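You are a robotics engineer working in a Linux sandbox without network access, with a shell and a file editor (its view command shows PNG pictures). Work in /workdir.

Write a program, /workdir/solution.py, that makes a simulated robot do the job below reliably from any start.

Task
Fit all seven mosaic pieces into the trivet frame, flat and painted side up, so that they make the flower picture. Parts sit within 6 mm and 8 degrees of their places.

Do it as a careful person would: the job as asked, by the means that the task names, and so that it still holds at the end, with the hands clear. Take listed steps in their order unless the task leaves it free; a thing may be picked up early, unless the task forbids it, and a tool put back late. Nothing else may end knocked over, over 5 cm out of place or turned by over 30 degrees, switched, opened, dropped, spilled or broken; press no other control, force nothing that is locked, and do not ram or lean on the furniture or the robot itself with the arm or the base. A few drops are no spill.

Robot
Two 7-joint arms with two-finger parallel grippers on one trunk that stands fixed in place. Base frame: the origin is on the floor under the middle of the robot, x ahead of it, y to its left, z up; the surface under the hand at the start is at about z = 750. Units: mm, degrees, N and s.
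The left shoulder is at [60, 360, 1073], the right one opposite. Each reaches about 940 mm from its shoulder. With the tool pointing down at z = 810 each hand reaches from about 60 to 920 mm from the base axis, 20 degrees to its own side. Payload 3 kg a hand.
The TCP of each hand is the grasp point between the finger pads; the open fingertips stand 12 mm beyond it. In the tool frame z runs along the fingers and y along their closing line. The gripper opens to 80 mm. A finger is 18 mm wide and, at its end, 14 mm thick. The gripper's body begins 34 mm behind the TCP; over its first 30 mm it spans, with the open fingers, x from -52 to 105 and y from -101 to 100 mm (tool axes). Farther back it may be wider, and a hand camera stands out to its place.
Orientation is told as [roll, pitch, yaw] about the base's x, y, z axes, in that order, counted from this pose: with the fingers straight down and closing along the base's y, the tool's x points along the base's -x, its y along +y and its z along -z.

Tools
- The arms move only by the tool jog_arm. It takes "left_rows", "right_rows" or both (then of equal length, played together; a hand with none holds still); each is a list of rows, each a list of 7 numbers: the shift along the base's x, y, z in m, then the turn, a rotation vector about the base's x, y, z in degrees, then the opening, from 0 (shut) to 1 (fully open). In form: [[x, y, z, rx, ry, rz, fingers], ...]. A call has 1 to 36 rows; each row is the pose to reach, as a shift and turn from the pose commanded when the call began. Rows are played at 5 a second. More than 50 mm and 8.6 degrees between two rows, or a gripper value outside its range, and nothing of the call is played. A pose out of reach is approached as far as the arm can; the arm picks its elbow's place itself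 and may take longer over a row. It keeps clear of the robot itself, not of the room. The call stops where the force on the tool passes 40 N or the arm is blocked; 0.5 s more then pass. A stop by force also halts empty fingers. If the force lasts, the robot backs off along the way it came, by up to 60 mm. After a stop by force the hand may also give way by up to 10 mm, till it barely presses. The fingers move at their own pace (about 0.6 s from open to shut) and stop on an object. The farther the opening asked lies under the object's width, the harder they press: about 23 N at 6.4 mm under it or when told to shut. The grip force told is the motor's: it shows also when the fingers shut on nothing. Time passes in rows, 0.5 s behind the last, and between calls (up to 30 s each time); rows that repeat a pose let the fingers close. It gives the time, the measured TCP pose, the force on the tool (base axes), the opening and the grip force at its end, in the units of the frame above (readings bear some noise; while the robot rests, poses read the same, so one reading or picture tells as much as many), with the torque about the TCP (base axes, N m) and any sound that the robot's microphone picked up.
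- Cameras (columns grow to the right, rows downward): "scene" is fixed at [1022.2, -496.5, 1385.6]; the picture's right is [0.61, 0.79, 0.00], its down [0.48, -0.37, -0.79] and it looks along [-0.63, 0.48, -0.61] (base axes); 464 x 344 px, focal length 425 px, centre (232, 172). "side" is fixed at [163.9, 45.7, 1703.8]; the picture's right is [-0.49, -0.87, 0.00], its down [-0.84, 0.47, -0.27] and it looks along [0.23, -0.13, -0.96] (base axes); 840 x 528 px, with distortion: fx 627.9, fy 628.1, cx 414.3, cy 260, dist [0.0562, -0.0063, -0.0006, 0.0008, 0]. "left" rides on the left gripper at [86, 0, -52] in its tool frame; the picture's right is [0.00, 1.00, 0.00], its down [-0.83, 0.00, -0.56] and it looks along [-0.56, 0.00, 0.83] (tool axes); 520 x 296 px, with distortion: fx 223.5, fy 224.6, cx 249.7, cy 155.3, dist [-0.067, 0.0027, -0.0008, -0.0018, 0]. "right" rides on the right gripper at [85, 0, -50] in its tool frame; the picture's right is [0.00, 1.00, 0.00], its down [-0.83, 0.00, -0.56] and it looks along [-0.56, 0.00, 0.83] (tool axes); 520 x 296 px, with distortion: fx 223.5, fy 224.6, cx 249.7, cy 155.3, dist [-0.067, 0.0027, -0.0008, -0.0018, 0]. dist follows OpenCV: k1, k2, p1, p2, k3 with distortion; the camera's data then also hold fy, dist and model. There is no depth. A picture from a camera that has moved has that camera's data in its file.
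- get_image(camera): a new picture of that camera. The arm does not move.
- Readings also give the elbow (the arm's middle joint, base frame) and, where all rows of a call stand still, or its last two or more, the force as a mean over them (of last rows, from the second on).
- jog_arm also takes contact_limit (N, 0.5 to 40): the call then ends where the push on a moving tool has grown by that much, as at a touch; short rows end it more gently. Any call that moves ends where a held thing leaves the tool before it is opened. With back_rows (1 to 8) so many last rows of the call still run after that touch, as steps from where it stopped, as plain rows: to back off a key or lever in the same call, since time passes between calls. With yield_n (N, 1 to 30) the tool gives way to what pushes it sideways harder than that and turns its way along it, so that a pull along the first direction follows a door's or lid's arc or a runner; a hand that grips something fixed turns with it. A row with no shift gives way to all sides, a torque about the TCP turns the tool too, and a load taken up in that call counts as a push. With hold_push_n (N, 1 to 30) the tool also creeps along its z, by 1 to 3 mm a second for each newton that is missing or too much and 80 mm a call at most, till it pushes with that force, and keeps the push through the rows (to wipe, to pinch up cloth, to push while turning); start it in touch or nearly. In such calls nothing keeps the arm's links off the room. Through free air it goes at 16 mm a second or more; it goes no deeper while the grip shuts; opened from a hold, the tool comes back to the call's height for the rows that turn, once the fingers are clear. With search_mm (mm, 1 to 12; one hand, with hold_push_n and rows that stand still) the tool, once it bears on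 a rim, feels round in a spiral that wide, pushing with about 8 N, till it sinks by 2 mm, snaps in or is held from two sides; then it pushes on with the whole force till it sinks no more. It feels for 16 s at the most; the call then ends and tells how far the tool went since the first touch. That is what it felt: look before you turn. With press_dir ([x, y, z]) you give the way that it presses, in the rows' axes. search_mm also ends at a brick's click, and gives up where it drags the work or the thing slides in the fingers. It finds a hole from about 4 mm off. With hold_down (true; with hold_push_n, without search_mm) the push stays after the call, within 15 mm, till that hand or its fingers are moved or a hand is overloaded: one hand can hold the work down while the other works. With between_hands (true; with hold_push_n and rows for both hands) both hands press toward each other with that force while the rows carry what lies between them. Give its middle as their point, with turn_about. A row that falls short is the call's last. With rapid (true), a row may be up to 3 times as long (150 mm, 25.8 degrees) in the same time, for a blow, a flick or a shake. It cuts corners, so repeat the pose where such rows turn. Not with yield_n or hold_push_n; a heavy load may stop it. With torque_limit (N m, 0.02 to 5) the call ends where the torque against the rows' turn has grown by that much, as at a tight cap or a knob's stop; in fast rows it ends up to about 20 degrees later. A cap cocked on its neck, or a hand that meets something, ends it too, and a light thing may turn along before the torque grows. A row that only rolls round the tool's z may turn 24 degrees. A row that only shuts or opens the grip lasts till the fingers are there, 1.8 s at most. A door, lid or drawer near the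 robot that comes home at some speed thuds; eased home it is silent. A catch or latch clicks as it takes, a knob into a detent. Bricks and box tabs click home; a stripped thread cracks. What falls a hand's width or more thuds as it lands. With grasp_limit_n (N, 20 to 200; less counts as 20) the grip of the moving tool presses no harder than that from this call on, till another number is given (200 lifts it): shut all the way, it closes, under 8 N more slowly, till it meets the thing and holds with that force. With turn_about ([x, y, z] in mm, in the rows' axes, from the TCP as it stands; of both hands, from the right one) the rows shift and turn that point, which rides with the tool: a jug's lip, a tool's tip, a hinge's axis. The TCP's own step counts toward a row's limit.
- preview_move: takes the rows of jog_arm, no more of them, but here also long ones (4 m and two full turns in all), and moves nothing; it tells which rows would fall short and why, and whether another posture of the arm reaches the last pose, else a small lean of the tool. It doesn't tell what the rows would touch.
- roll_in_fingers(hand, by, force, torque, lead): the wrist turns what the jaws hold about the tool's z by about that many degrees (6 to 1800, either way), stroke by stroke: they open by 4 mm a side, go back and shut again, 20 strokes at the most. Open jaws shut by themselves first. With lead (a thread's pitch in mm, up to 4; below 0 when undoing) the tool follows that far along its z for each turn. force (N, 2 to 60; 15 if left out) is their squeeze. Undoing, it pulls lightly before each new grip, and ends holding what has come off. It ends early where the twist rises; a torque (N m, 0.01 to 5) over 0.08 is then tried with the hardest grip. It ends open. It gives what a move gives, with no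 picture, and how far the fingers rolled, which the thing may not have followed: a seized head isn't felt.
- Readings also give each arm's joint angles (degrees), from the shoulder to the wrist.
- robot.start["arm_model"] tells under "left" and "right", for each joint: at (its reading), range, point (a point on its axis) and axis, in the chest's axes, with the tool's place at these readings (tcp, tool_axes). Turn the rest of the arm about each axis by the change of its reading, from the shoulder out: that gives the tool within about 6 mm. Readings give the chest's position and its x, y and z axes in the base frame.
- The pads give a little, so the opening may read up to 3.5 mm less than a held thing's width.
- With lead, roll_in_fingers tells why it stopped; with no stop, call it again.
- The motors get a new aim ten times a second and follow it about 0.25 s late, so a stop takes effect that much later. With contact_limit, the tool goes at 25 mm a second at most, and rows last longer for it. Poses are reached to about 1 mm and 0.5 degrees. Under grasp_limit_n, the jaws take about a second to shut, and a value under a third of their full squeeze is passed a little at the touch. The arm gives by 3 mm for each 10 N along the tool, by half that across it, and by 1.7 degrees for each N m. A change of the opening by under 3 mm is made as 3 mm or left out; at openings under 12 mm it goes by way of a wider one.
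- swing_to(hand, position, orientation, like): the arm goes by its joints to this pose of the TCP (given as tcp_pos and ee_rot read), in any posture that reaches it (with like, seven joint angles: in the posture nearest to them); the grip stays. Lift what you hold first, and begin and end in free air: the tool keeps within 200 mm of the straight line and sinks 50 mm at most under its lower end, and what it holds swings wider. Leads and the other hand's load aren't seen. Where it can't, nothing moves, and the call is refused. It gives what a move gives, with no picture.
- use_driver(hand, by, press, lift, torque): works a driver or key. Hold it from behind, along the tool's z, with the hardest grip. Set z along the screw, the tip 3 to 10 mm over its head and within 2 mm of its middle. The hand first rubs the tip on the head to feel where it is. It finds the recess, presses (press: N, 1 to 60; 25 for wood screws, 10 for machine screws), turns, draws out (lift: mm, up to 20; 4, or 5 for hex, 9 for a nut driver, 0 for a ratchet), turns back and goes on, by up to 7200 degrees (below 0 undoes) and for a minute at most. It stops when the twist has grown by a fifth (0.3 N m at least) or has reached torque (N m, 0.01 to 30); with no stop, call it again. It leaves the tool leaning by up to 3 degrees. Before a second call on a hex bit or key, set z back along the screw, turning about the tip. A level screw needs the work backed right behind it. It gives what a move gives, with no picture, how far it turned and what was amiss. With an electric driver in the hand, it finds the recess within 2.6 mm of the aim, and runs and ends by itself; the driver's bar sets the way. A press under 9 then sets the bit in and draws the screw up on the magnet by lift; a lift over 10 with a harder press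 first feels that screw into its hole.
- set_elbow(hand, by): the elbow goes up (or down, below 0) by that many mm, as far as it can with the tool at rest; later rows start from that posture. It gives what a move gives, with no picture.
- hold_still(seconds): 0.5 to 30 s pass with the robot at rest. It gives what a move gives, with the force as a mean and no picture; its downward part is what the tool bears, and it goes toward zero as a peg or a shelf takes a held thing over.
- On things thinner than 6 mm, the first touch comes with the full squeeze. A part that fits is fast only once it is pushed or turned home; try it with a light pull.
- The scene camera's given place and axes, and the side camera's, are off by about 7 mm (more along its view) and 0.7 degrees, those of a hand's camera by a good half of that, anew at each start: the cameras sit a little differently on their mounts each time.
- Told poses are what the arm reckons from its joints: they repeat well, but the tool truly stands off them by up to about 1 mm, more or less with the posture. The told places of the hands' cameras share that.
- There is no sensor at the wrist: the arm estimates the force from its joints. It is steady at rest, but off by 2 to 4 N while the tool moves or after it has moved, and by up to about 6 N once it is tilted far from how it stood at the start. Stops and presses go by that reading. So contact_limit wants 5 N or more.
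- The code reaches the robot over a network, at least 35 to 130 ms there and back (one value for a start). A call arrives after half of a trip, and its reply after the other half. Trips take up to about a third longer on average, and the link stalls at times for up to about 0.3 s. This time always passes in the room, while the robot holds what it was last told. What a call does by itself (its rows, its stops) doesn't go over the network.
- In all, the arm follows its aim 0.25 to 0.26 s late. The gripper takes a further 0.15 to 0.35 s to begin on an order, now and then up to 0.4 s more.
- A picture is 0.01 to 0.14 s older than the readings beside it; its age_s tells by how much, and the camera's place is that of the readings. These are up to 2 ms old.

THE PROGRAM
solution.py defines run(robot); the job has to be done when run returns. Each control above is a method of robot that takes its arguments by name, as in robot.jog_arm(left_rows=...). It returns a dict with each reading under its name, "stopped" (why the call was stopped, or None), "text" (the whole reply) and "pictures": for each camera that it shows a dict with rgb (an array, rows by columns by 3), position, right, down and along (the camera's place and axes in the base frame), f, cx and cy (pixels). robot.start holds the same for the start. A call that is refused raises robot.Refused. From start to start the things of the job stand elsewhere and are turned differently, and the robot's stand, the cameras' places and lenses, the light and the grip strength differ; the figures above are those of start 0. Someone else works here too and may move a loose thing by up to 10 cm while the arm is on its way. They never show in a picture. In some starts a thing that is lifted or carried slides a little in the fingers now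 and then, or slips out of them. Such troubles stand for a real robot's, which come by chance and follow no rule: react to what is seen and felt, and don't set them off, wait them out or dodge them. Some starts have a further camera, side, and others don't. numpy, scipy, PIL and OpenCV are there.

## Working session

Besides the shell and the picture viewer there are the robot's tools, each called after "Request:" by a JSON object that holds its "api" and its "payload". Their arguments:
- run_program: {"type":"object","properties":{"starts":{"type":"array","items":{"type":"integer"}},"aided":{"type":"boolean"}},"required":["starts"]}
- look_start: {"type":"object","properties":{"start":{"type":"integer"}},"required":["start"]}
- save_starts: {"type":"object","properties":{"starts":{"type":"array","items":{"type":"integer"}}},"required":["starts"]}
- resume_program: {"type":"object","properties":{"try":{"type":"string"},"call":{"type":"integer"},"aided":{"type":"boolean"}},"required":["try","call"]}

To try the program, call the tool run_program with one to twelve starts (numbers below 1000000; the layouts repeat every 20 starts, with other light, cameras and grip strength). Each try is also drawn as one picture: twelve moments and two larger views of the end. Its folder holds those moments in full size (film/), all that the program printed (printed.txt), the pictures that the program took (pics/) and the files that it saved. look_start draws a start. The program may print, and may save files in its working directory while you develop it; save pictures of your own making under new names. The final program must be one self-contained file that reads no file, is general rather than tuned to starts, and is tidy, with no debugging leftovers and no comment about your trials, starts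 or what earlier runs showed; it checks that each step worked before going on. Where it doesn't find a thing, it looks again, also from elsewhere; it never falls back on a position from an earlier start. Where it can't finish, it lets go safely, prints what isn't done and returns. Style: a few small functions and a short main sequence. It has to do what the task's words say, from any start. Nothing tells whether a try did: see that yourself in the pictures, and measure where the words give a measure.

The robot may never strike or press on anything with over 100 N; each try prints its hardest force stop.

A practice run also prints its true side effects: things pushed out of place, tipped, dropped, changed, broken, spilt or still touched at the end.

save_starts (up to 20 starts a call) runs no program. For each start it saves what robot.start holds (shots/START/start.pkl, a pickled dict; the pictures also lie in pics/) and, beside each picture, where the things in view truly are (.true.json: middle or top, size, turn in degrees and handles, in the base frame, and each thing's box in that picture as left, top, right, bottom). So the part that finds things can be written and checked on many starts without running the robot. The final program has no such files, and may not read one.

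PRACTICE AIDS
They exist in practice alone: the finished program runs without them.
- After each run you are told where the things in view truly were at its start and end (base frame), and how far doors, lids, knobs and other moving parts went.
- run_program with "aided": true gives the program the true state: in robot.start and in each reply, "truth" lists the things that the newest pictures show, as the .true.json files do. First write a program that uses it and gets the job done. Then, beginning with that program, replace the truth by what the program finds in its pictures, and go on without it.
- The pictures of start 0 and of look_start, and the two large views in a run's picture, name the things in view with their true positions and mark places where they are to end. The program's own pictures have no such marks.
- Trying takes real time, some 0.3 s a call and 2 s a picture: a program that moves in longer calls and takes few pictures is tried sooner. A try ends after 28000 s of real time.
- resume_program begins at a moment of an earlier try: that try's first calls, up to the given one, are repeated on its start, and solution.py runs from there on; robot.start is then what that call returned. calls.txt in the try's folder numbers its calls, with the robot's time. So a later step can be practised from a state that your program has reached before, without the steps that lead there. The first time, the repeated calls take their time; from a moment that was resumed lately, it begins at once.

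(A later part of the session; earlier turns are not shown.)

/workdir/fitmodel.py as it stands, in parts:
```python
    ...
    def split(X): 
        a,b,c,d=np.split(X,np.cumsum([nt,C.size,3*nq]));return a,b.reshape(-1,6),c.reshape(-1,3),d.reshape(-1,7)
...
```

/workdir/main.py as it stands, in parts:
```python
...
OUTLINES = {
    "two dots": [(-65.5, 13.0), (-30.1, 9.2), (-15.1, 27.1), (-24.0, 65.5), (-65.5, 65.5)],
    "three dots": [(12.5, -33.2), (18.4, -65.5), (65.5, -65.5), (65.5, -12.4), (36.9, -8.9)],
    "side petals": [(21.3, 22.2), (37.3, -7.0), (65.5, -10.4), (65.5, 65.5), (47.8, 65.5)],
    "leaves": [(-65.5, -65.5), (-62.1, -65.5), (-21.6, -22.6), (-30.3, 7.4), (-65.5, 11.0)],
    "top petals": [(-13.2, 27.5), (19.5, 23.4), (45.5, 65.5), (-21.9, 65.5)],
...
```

Request:
{"api": "run_program", "payload": {"starts": [1010,1011,1012,1013,1014,1015,1016,1017,1018,1019]}}

```text
start 1010: the program ran to its end; ended at 417 s after 210 calls; force stops 0; side effects: none; picture: runs/030_start1010/film.png
truly, at the start (base frame, mm): trivet frame middle [748.0, -9.0, 756.0], turned 13.0 degrees; mosaic piece middle [583.0, 2.0, 756.0], turned -20.0 degrees; mosaic piece middle [752.0, 169.0, 756.0], turned -55.0 degrees; mosaic piece middle [762.0, 295.0, 756.0], turned 65.0 degrees; mosaic piece middle [654.0, 158.0, 756.0], turned 9.0 degrees; mosaic piece middle [675.0, 263.0, 756.0], turned -168.0 degrees; mosaic piece middle [647.0, -179.0, 756.0], turned -97.0 degrees; mosaic piece middle [599.0, -350.0, 756.0], turned -84.0 degrees
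truly, at the end (base frame, mm): trivet frame middle [716.0, -7.0, 756.0], turned 13.0 degrees; mosaic piece middle [714.0, -10.0, 764.0], turned -77.0 degrees; mosaic piece middle [743.0, 41.0, 764.0], turned -77.0 degrees; mosaic piece middle [762.0, -8.0, 764.0], turned -77.0 degrees; mosaic piece middle [753.0, -43.0, 764.0], turned -77.0 degrees; mosaic piece middle [689.0, -52.0, 764.0], turned -78.0 degrees; mosaic piece middle [667.0, 4.0, 764.0], turned -77.0 degrees; mosaic piece middle [680.0, 30.0, 764.0], turned -76.0 degrees
truly, parts that move: lighter trigger slides from 0 (shut) to 8 (open) mm: -0 at the start, -0 to -0 on the way, -0 at the end; pink booklet cover turns from 0 (shut) to 178 (open) degrees: -0 at the start, -0 to -0 on the way, -0 at the end
The mosaic is complete.

start 1011: the program ran to its end; ended at 646 s after 292 calls; force stops 0; side effects: none; picture: runs/030_start1011/film.png
truly, at the start (base frame, mm): trivet frame middle [707.0, -23.0, 756.0], turned -4.0 degrees; mosaic piece middle [536.0, -136.0, 756.0], turned -158.0 degrees; mosaic piece middle [593.0, -358.0, 756.0], turned 142.0 degrees; mosaic piece middle [687.0, 141.0, 756.0], turned -149.0 degrees; mosaic piece middle [549.0, -36.0, 756.0], turned -77.0 degrees; mosaic piece middle [578.0, 136.0, 756.0], turned 26.0 degrees; mosaic piece middle [717.0, -313.0, 756.0], turned 129.0 degrees; mosaic piece middle [635.0, -209.0, 756.0], turned -17.0 degrees; new tea light middle [830.0, 60.0, 761.0], turned -90.0 degrees; new tea light middle [842.0, 115.0, 761.0], turned -90.0 degrees; pink booklet cover middle [887.0, -460.0, 753.0], turned to -0.0 degrees (shut 0.0, open 178.0); pink booklet middle [887.0, -459.0, 751.0], turned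 -98.0 degrees; amber candle holder middle [900.0, 0.0, 767.0], turned -90.0 degrees; candle snuffer middle [948.0, 161.0, 759.0], turned -90.0 degrees; ribbed modelling tool middle [861.0, -577.0, 754.0], turned -160.0 degrees
truly, at the end (base frame, mm): trivet frame middle [708.0, -23.0, 756.0], turned -4.0 degrees; mosaic piece middle [705.0, -26.0, 764.0], turned -93.0 degrees; mosaic piece middle [749.0, 14.0, 764.0], turned -94.0 degrees; mosaic piece middle [752.0, -38.0, 764.0], turned -94.0 degrees; mosaic piece middle [733.0, -69.0, 764.0], turned -94.0 degrees; mosaic piece middle [668.0, -60.0, 764.0], turned -94.0 degrees; mosaic piece middle [665.0, 1.0, 764.0], turned -94.0 degrees; mosaic piece middle [685.0, 22.0, 764.0], turned -94.0 degrees
truly, parts that move: pink booklet cover turns from 0 (shut) to 178 (open) degrees: -0 at the start, -0 to -0 on the way, -0 at the end; lighter trigger slides from 0 (shut) to 8 (open) mm: -0 at the start, -0 to -0 on the way, -0 at the end
The right hand didn't get there: stopped in row 11 (right hand): the held thing left the tool; the commanded pose is now the measured one.
The leaves isn't seen where it was expected.
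The left hand didn't get there: stopped in row 4 (left hand): the held thing left the tool; the commanded pose is now the measured one.
The mosaic is complete.

start 1012: the program ran to its end; ended at 410 s after 226 calls; force stops 0; side effects: none; picture: runs/030_start1012/film.png
truly, at the start (base frame, mm): trivet frame middle [606.0, -47.0, 756.0], turned -76.0 degrees; mosaic piece middle [594.0, -354.0, 756.0], turned 166.0 degrees; mosaic piece middle [731.0, -189.0, 756.0], turned -113.0 degrees; mosaic piece middle [654.0, 191.0, 756.0], turned -168.0 degrees; mosaic piece middle [539.0, 210.0, 756.0], turned -6.0 degrees; mosaic piece middle [680.0, 106.0, 756.0], turned 143.0 degrees; mosaic piece middle [719.0, -327.0, 756.0], turned 46.0 degrees; mosaic piece middle [560.0, -227.0, 756.0], turned -68.0 degrees; new tea light middle [842.0, 115.0, 761.0], turned -90.0 degrees; new tea light middle [830.0, 60.0, 761.0], turned -90.0 degrees
truly, at the end (base frame, mm): trivet frame middle [606.0, -49.0, 756.0], turned -77.0 degrees; mosaic piece middle [604.0, -53.0, 764.0], turned -76.0 degrees; mosaic piece middle [634.0, -2.0, 764.0], turned -77.0 degrees; mosaic piece middle [653.0, -50.0, 764.0], turned -77.0 degrees; mosaic piece middle [643.0, -85.0, 764.0], turned -77.0 degrees; mosaic piece middle [579.0, -96.0, 764.0], turned -77.0 degrees; mosaic piece middle [557.0, -38.0, 764.0], turned -77.0 degrees; mosaic piece middle [570.0, -13.0, 764.0], turned -76.0 degrees
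truly, parts that move: pink booklet cover turns from 0 (shut) to 178 (open) degrees: -0 at the start, -0 to -0 on the way, -0 at the end
The mosaic is complete.

start 1013: the program ran to its end; ended at 427 s after 215 calls; force stops 0; side effects: none; picture: runs/030_start1013/film.png
truly, at the start (base frame, mm): trivet frame middle [644.0, 103.0, 756.0], turned -93.0 degrees; mosaic piece middle [632.0, -192.0, 756.0], turned -7.0 degrees; mosaic piece middle [667.0, -115.0, 756.0], turned 102.0 degrees; mosaic piece middle [686.0, 249.0, 756.0], turned 119.0 degrees; mosaic piece middle [527.0, 260.0, 756.0], turned 19.0 degrees; mosaic piece middle [661.0, 345.0, 756.0], turned -51.0 degrees; mosaic piece middle [508.0, -35.0, 756.0], turned 75.0 degrees; mosaic piece middle [453.0, 101.0, 756.0], turned -156.0 degrees; lid middle [955.0, -140.0, 969.0], turned -50.0 degrees; pink booklet cover middle [837.0, -310.0, 753.0], turned to -0.0 degrees (shut 0.0, open 178.0); pink booklet middle [837.0, -309.0, 751.0], turned -98.0 degrees; ribbed modelling tool middle [812.0, -427.0, 754.0], turned -160.0 degrees; candle glass middle [920.0, -252.0, 780.0], turned -90.0 degrees; yellow clay pellet middle [875.0, -364.0, 753.0], turned -58.0 degrees; water bottle middle [955.0, -140.0, 862.0], turned -50.0 degrees; tea light middle [919.0, -253.0, 765.0], turned -90.0 degrees
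truly, at the end (base frame, mm): trivet frame middle [644.0, 103.0, 756.0], turned -93.0 degrees; mosaic piece middle [641.0, 99.0, 764.0], turned -93.0 degrees; mosaic piece middle [684.0, 142.0, 764.0], turned -93.0 degrees; mosaic piece middle [689.0, 88.0, 764.0], turned -93.0 degrees; mosaic piece middle [670.0, 58.0, 764.0], turned -93.0 degrees; mosaic piece middle [605.0, 67.0, 764.0], turned -93.0 degrees; mosaic piece middle [600.0, 127.0, 764.0], turned -93.0 degrees; mosaic piece middle [619.0, 148.0, 764.0], turned -93.0 degrees
truly, parts that move: pink booklet cover turns from 0 (shut) to 178 (open) degrees: -0 at the start, -0 to -0 on the way, -0 at the end; lighter trigger slides from 0 (shut) to 8 (open) mm: -0 at the start, -0 to -0 on the way, -0 at the end
The flower centre isn't seen where it was expected.
The mosaic is complete.

start 1014: the program ran to its end; ended at 481 s after 238 calls; force stops 0; side effects: none; picture: runs/030_start1014/film.png
truly, at the start (base frame, mm): trivet frame middle [736.0, -1.0, 756.0], turned -91.0 degrees; mosaic piece middle [611.0, -292.0, 756.0], turned -7.0 degrees; mosaic piece middle [733.0, -155.0, 756.0], turned 167.0 degrees; mosaic piece middle [596.0, -34.0, 756.0], turned 12.0 degrees; mosaic piece middle [629.0, 204.0, 756.0], turned 112.0 degrees; mosaic piece middle [764.0, 145.0, 756.0], turned 50.0 degrees; mosaic piece middle [774.0, -320.0, 756.0], turned 44.0 degrees; mosaic piece middle [632.0, -157.0, 756.0], turned -15.0 degrees
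truly, at the end (base frame, mm): trivet frame middle [727.0, -6.0, 756.0], turned -93.0 degrees; mosaic piece middle [723.0, -9.0, 764.0], turned -93.0 degrees; mosaic piece middle [766.0, 32.0, 764.0], turned -92.0 degrees; mosaic piece middle [770.0, -23.0, 764.0], turned -95.0 degrees; mosaic piece middle [750.0, -51.0, 764.0], turned -93.0 degrees; mosaic piece middle [687.0, -43.0, 764.0], turned -93.0 degrees; mosaic piece middle [683.0, 17.0, 764.0], turned -93.0 degrees; mosaic piece middle [703.0, 39.0, 764.0], turned -93.0 degrees
truly, parts that move: lighter trigger slides from 0 (shut) to 8 (open) mm: -0 at the start, -0 to -0 on the way, -0 at the end; pink booklet cover turns from 0 (shut) to 178 (open) degrees: -0 at the start, -0 to -0 on the way, -0 at the end
The left hand didn't feel a piece where it was seen.
The mosaic is complete.

start 1015: the program ran to its end; ended at 605 s after 284 calls; force stops 0; side effects: none; picture: runs/030_start1015/film.png
truly, at the start (base frame, mm): trivet frame middle [794.0, 76.0, 756.0], turned -89.0 degrees; mosaic piece middle [712.0, -172.0, 756.0], turned -171.0 degrees; mosaic piece middle [701.0, -65.0, 756.0], turned 58.0 degrees; mosaic piece middle [652.0, 120.0, 756.0], turned -129.0 degrees; mosaic piece middle [763.0, 234.0, 756.0], turned 172.0 degrees; mosaic piece middle [648.0, 216.0, 756.0], turned -78.0 degrees; mosaic piece middle [771.0, -288.0, 756.0], turned -39.0 degrees; mosaic piece middle [818.0, -69.0, 756.0], turned -120.0 degrees; pink booklet cover middle [987.0, -360.0, 753.0], turned to -0.0 degrees (shut 0.0, open 178.0); pink booklet middle [987.0, -359.0, 751.0], turned -98.0 degrees
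truly, at the end (base frame, mm): trivet frame middle [755.0, 87.0, 756.0], turned -89.0 degrees; mosaic piece middle [750.0, 83.0, 764.0], turned -89.0 degrees; mosaic piece middle [791.0, 128.0, 764.0], turned -89.0 degrees; mosaic piece middle [799.0, 77.0, 764.0], turned -89.0 degrees; mosaic piece middle [782.0, 44.0, 764.0], turned -89.0 degrees; mosaic piece middle [718.0, 47.0, 764.0], turned -89.0 degrees; mosaic piece middle [709.0, 108.0, 764.0], turned -89.0 degrees; mosaic piece middle [727.0, 130.0, 764.0], turned -89.0 degrees
truly, parts that move: pink booklet cover turns from 0 (shut) to 178 (open) degrees: -0 at the start, -0 to -0 on the way, -0 at the end
The mosaic is complete.

start 1016: the program ran to its end; ended at 361 s after 189 calls; force stops 0; side effects: none; picture: runs/030_start1016/film.png
truly, at the start (base frame, mm): trivet frame middle [684.0, 42.0, 756.0], turned -88.0 degrees; mosaic piece middle [490.0, -268.0, 756.0], turned -118.0 degrees; mosaic piece middle [624.0, -152.0, 756.0], turned 21.0 degrees; mosaic piece middle [615.0, 244.0, 756.0], turned -90.0 degrees; mosaic piece middle [541.0, 42.0, 756.0], turned -32.0 degrees; mosaic piece middle [520.0, 178.0, 756.0], turned -4.0 degrees; mosaic piece middle [606.0, -260.0, 756.0], turned -75.0 degrees; mosaic piece middle [458.0, -104.0, 756.0], turned -173.0 degrees; new tea light middle [792.0, 215.0, 761.0], turned -90.0 degrees; new tea light middle [780.0, 160.0, 761.0], turned -90.0 degrees; amber candle holder middle [850.0, 100.0, 767.0], turned -90.0 degrees; candle snuffer middle [898.0, 261.0, 759.0], turned -90.0 degrees; lid middle [955.0, -190.0, 969.0], turned -50.0 degrees
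truly, at the end (base frame, mm): trivet frame middle [686.0, 42.0, 756.0], turned -87.0 degrees; mosaic piece middle [683.0, 39.0, 764.0], turned -87.0 degrees; mosaic piece middle [721.0, 85.0, 764.0], turned -87.0 degrees; mosaic piece middle [730.0, 32.0, 764.0], turned -88.0 degrees; mosaic piece middle [716.0, 0.0, 764.0], turned -87.0 degrees; mosaic piece middle [650.0, 1.0, 764.0], turned -87.0 degrees; mosaic piece middle [640.0, 61.0, 764.0], turned -87.0 degrees; mosaic piece middle [656.0, 84.0, 764.0], turned -87.0 degrees
truly, parts that move: lighter trigger slides from 0 (shut) to 8 (open) mm: -0 at the start, -0 to -0 on the way, -0 at the end; pink booklet cover turns from 0 (shut) to 178 (open) degrees: -0 at the start, -0 to -0 on the way, -0 at the end
The mosaic is complete.

start 1017: the program ran to its end; ended at 543 s after 241 calls; force stops 0; side effects: none; picture: runs/030_start1017/film.png
truly, at the start (base frame, mm): trivet frame middle [634.0, 118.0, 756.0], turned -84.0 degrees; mosaic piece middle [579.0, -266.0, 756.0], turned -126.0 degrees; mosaic piece middle [603.0, -103.0, 756.0], turned 99.0 degrees; mosaic piece middle [492.0, 104.0, 756.0], turned 81.0 degrees; mosaic piece middle [501.0, -155.0, 756.0], turned 82.0 degrees; mosaic piece middle [560.0, 287.0, 756.0], turned -114.0 degrees; mosaic piece middle [680.0, -237.0, 756.0], turned -103.0 degrees; mosaic piece middle [509.0, -54.0, 756.0], turned 147.0 degrees; pink booklet cover middle [837.0, -360.0, 753.0], turned to -0.0 degrees (shut 0.0, open 178.0); pink booklet middle [837.0, -359.0, 751.0], turned -98.0 degrees; lid middle [955.0, -190.0, 969.0], turned -50.0 degrees; ribbed modelling tool middle [811.0, -477.0, 754.0], turned -160.0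 degrees; new tea light middle [780.0, 160.0, 761.0], turned -90.0 degrees; candle glass middle [920.0, -302.0, 780.0], turned -90.0 degrees; new tea light middle [792.0, 215.0, 761.0], turned -90.0 degrees; tea light middle [919.0, -303.0, 765.0], turned -90.0 degrees
truly, at the end (base frame, mm): trivet frame middle [634.0, 119.0, 756.0], turned -84.0 degrees; mosaic piece middle [632.0, 115.0, 764.0], turned -84.0 degrees; mosaic piece middle [667.0, 164.0, 764.0], turned -84.0 degrees; mosaic piece middle [680.0, 113.0, 764.0], turned -84.0 degrees; mosaic piece middle [666.0, 79.0, 764.0], turned -84.0 degrees; mosaic piece middle [601.0, 76.0, 764.0], turned -84.0 degrees; mosaic piece middle [587.0, 135.0, 764.0], turned -84.0 degrees; mosaic piece middle [603.0, 160.0, 764.0], turned -84.0 degrees
truly, parts that move: pink booklet cover turns from 0 (shut) to 178 (open) degrees: -0 at the start, -0 to -0 on the way, -0 at the end; lighter trigger slides from 0 (shut) to 8 (open) mm: -0 at the start, -0 to -0 on the way, -0 at the end
The left hand didn't get there: stopped in row 7 (left hand): the held thing left the tool; the commanded pose is now the measured one.
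The left hand didn't get there: stopped in row 8 (left hand): the held thing left the tool; the commanded pose is now the measured one.
The mosaic is complete.

start 1018: the program ran to its end; ended at 537 s after 253 calls; force stops 0; side effects: none; picture: runs/030_start1018/film.png
truly, at the start (base frame, mm): trivet frame middle [696.0, 167.0, 756.0], turned 101.0 degrees; mosaic piece middle [691.0, -94.0, 756.0], turned -111.0 degrees; mosaic piece middle [589.0, -13.0, 756.0], turned 128.0 degrees; mosaic piece middle [699.0, 355.0, 756.0], turned 51.0 degrees; mosaic piece middle [515.0, 241.0, 756.0], turned 19.0 degrees; mosaic piece middle [605.0, 326.0, 756.0], turned -36.0 degrees; mosaic piece middle [712.0, -278.0, 756.0], turned -41.0 degrees; mosaic piece middle [573.0, -201.0, 756.0], turned -137.0 degrees; lid middle [1005.0, -140.0, 969.0], turned -50.0 degrees; pink booklet cover middle [887.0, -310.0, 753.0], turned to -0.0 degrees (shut 0.0, open 178.0); pink booklet middle [887.0, -309.0, 751.0], turned -98.0 degrees; water bottle middle [1005.0, -140.0, 862.0], turned -50.0 degrees; candle glass middle [970.0, -252.0, 780.0], turned -90.0 degrees; ribbed modelling tool middle [862.0, -427.0, 754.0], turned -160.0 degrees; tea light middle [969.0, -253.0, 765.0], turned -90.0 degrees; new tea light middle [830.0, 210.0, 761.0], turned -90.0 degrees
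truly, at the end (base frame, mm): trivet frame middle [696.0, 166.0, 756.0], turned 101.0 degrees; mosaic piece middle [693.0, 163.0, 764.0], turned -79.0 degrees; mosaic piece middle [726.0, 213.0, 764.0], turned -79.0 degrees; mosaic piece middle [743.0, 163.0, 764.0], turned -79.0 degrees; mosaic piece middle [731.0, 129.0, 764.0], turned -79.0 degrees; mosaic piece middle [667.0, 121.0, 764.0], turned -79.0 degrees; mosaic piece middle [648.0, 179.0, 764.0], turned -79.0 degrees; mosaic piece middle [661.0, 204.0, 764.0], turned -79.0 degrees
truly, parts that move: pink booklet cover turns from 0 (shut) to 178 (open) degrees: -0 at the start, -0 to -0 on the way, -0 at the end; lighter trigger slides from 0 (shut) to 8 (open) mm: -0 at the start, -0 to -0 on the way, -0 at the end
The left hand didn't get there: stopped in row 4 (left hand): the held thing left the tool; the commanded pose is now the measured one.
The left hand didn't get there: stopped in row 4 (left hand): the held thing left the tool; the commanded pose is now the measured one.
The mosaic is complete.

start 1019: the program ran to its end; ended at 476 s after 228 calls; force stops 0; side effects: none; picture: runs/030_start1019/film.png
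truly, at the start (base frame, mm): trivet frame middle [627.0, 0.0, 756.0], turned -98.0 degrees; mosaic piece middle [500.0, -235.0, 756.0], turned -169.0 degrees; mosaic piece middle [602.0, -183.0, 756.0], turned 161.0 degrees; mosaic piece middle [476.0, 248.0, 756.0], turned 35.0 degrees; mosaic piece middle [578.0, 193.0, 756.0], turned 123.0 degrees; mosaic piece middle [487.0, 99.0, 756.0], turned -104.0 degrees; mosaic piece middle [610.0, -312.0, 756.0], turned 79.0 degrees; mosaic piece middle [486.0, -82.0, 756.0], turned 21.0 degrees; new tea light middle [780.0, 110.0, 761.0], turned -90.0 degrees; new tea light middle [792.0, 165.0, 761.0], turned -90.0 degrees; amber candle holder middle [850.0, 50.0, 767.0], turned -90.0 degrees
truly, at the end (base frame, mm): trivet frame middle [627.0, 0.0, 756.0], turned -98.0 degrees; mosaic piece middle [623.0, -3.0, 764.0], turned -97.0 degrees; mosaic piece middle [670.0, 36.0, 764.0], turned -98.0 degrees; mosaic piece middle [670.0, -17.0, 764.0], turned -98.0 degrees; mosaic piece middle [648.0, -46.0, 764.0], turned -97.0 degrees; mosaic piece middle [584.0, -34.0, 764.0], turned -97.0 degrees; mosaic piece middle [585.0, 28.0, 764.0], turned -98.0 degrees; mosaic piece middle [606.0, 48.0, 764.0], turned -98.0 degrees
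truly, parts that move: lighter trigger slides from 0 (shut) to 8 (open) mm: -0 at the start, -0 to -0 on the way, -0 at the end; pink booklet cover turns from 0 (shut) to 178 (open) degrees: -0 at the start, -0 to -0 on the way, -0 at the end
The three dots isn't seen where it was expected.
The mosaic is complete.
```

View /workdir/runs/029_start1002/film.png

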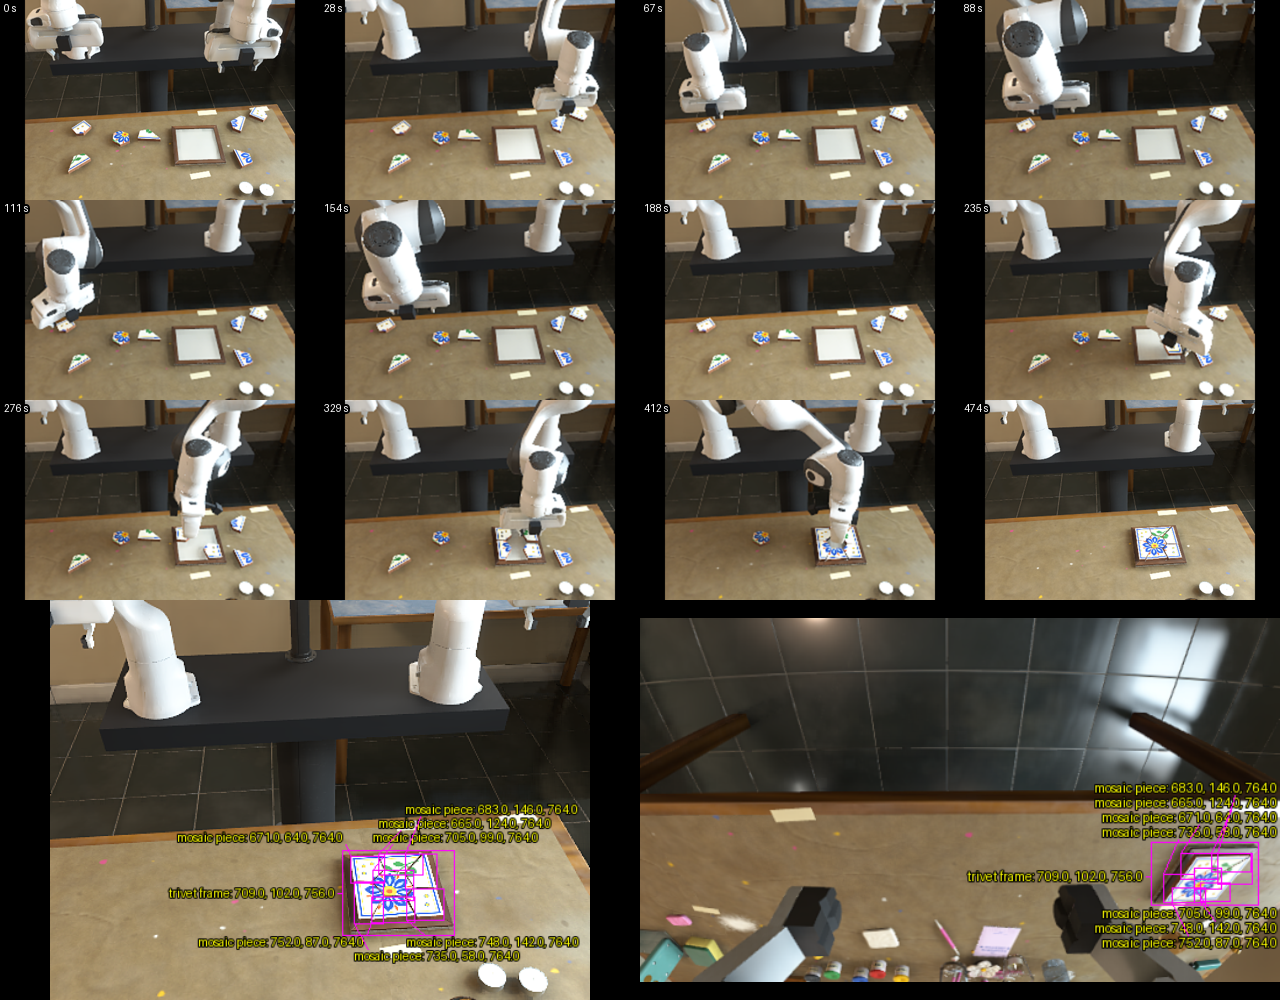

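```bash
cd /workdir && cat > t_final.py <<'EOF'
import numpy as np
from main import OUTLINES
N=["flower centre",'two dots','top petals','side petals','three dots','stem','leaves']
D={
1000:"592 1|593 1 -88|590 -2 -88|630 43 -88|638 -9 -88|621 -42 -88|556 -39 -88|548 21 -89|565 44 -88",
1001:"727 6|726 6 -154|724 2 -65|742 59 -65|771 14 -64|769 -22 -64|709 -46 -64|676 6 -65|683 34 -64",
1002:"706 103|709 102 -91|705 99 -91|748 142 -91|752 87 -88|735 58 -91|671 64 -91|665 124 -91|683 146 -91",
1003:"693 177|693 176 -95|690 174 -95|735 213 -95|737 160 -95|716 130 -96|653 141 -96|650 201 -96|671 222 -95",
1004:"607 55|607 55 4|604 50 -86|641 97 -86|652 46 -86|637 13 -86|572 13 -86|560 74 -86|576 97 -86",
1005:"751 68|744 80 -7|742 77 -97|787 116 -97|788 62 -97|767 33 -97|703 45 -97|703 106 -96|723 126 -96",
1006:"692 21|694 21 -170|692 16 -80|724 68 -80|740 18 -80|729 -17 -80|664 -24 -80|646 34 -80|659 59 -79",
1007:"779 43|744 64 -98|740 60 -97|787 99 -98|786 46 -98|764 17 -98|701 30 -98|702 91 -98|723 110 -97",
1008:"664 126|667 123 -94|664 119 -94|707 160 -94|711 107 -94|691 77 -94|627 86 -94|624 147 -94|644 168 -94",
1009:"819 -85|777 -95 107|775 -99 -73|802 -45 -73|824 -94 -73|816 -129 -73|752 -144 -73|728 -86 -73|738 -61 -73",
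1010:"748 -9|716 -7 13|714 -10 -77|743 41 -77|762 -8 -77|753 -43 -77|689 -52 -78|667 4 -77|680 30 -76",
1011:"707 -23|708 -23 -4|705 -26 -93|749 14 -94|752 -38 -94|733 -69 -94|668 -60 -94|665 1 -94|685 22 -94",
1012:"606 -47|606 -49 -77|604 -53 -76|634 -2 -77|653 -50 -77|643 -85 -77|579 -96 -77|557 -38 -77|570 -13 -76",
1013:"644 103|644 103 -93|641 99 -93|684 142 -93|689 88 -93|670 58 -93|605 67 -93|600 127 -93|619 148 -93",
1014:"736 -1|727 -6 -93|723 -9 -93|766 32 -92|770 -23 -95|750 -51 -93|687 -43 -93|683 17 -93|703 39 -93",
1015:"794 76|755 87 -89|750 83 -89|791 128 -89|799 77 -89|782 44 -89|718 47 -89|709 108 -89|727 130 -89",
1016:"684 42|686 42 -87|683 39 -87|721 85 -87|730 32 -88|716 0 -87|650 1 -87|640 61 -87|656 84 -87",
1017:"634 118|634 119 -84|632 115 -84|667 164 -84|680 113 -84|666 79 -84|601 76 -84|587 135 -84|603 160 -84",
1018:"696 167|696 166 101|693 163 -79|726 213 -79|743 163 -79|731 129 -79|667 121 -79|648 179 -79|661 204 -79",
1019:"627 0|627 0 -98|623 -3 -97|670 36 -98|670 -17 -98|648 -46 -97|584 -34 -97|585 28 -98|606 48 -98"}
W=[]
for s,t in D.items():
    r=[np.array(x.split(),float) for x in t.split('|')]; f=r[1]
    yaw=f[2]+90*round((r[2][2]-f[2])/90); c,sn=np.cos(np.radians(yaw)),np.sin(np.radians(yaw)); R=np.array([[c,-sn],[sn,c]])
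    e=[np.linalg.norm(R.T@(p[:2]-f[:2])-(np.min(OUTLINES[n],0)+np.max(OUTLINES[n],0))/2) for n,p in zip(N,r[2:])]
    a=[abs(p[2]-yaw) for p in r[2:]]
    W.append((max(e),max(a),np.linalg.norm(r[0]-f[:2]))); print(s,np.round(W[-1],1))
print(np.max(W,0).round(1))
EOF
python t_final.py; cmp main.py solution.py && echo same; grep -c "left the tool" runs/029_*/printed.txt runs/030_*/printed.txt | grep -v ':0'
```

```text
1000 [1.2 1.  1. ]
1001 [1.3 1.  1. ]
1002 [2.7 3.  3.2]
1003 [1.4 1.  1. ]
1004 [1.6 0.  0. ]
1005 [ 1.6  1.  13.9]
1006 [1.5 1.  2. ]
1007 [ 1.4  1.  40.8]
1008 [1.2 0.  4.2]
1009 [ 1.5  0.  43.2]
1010 [ 1.4  1.  32.1]
1011 [1.2 1.  1. ]
1012 [1.1 1.  2. ]
1013 [1.5 0.  0. ]
1014 [ 3.   2.  10.3]
1015 [ 2.1  0.  40.5]
1016 [1.1 1.  2. ]
1017 [1.2 0.  1. ]
1018 [1.1 0.  1. ]
1019 [1.4 1.  0. ]
[ 3.   3.  43.2]
same
runs/029_start1001/printed.txt:1
runs/029_start1005/printed.txt:2
runs/030_start1011/printed.txt:2
runs/030_start1017/printed.txt:2
runs/030_start1018/printed.txt:2
```

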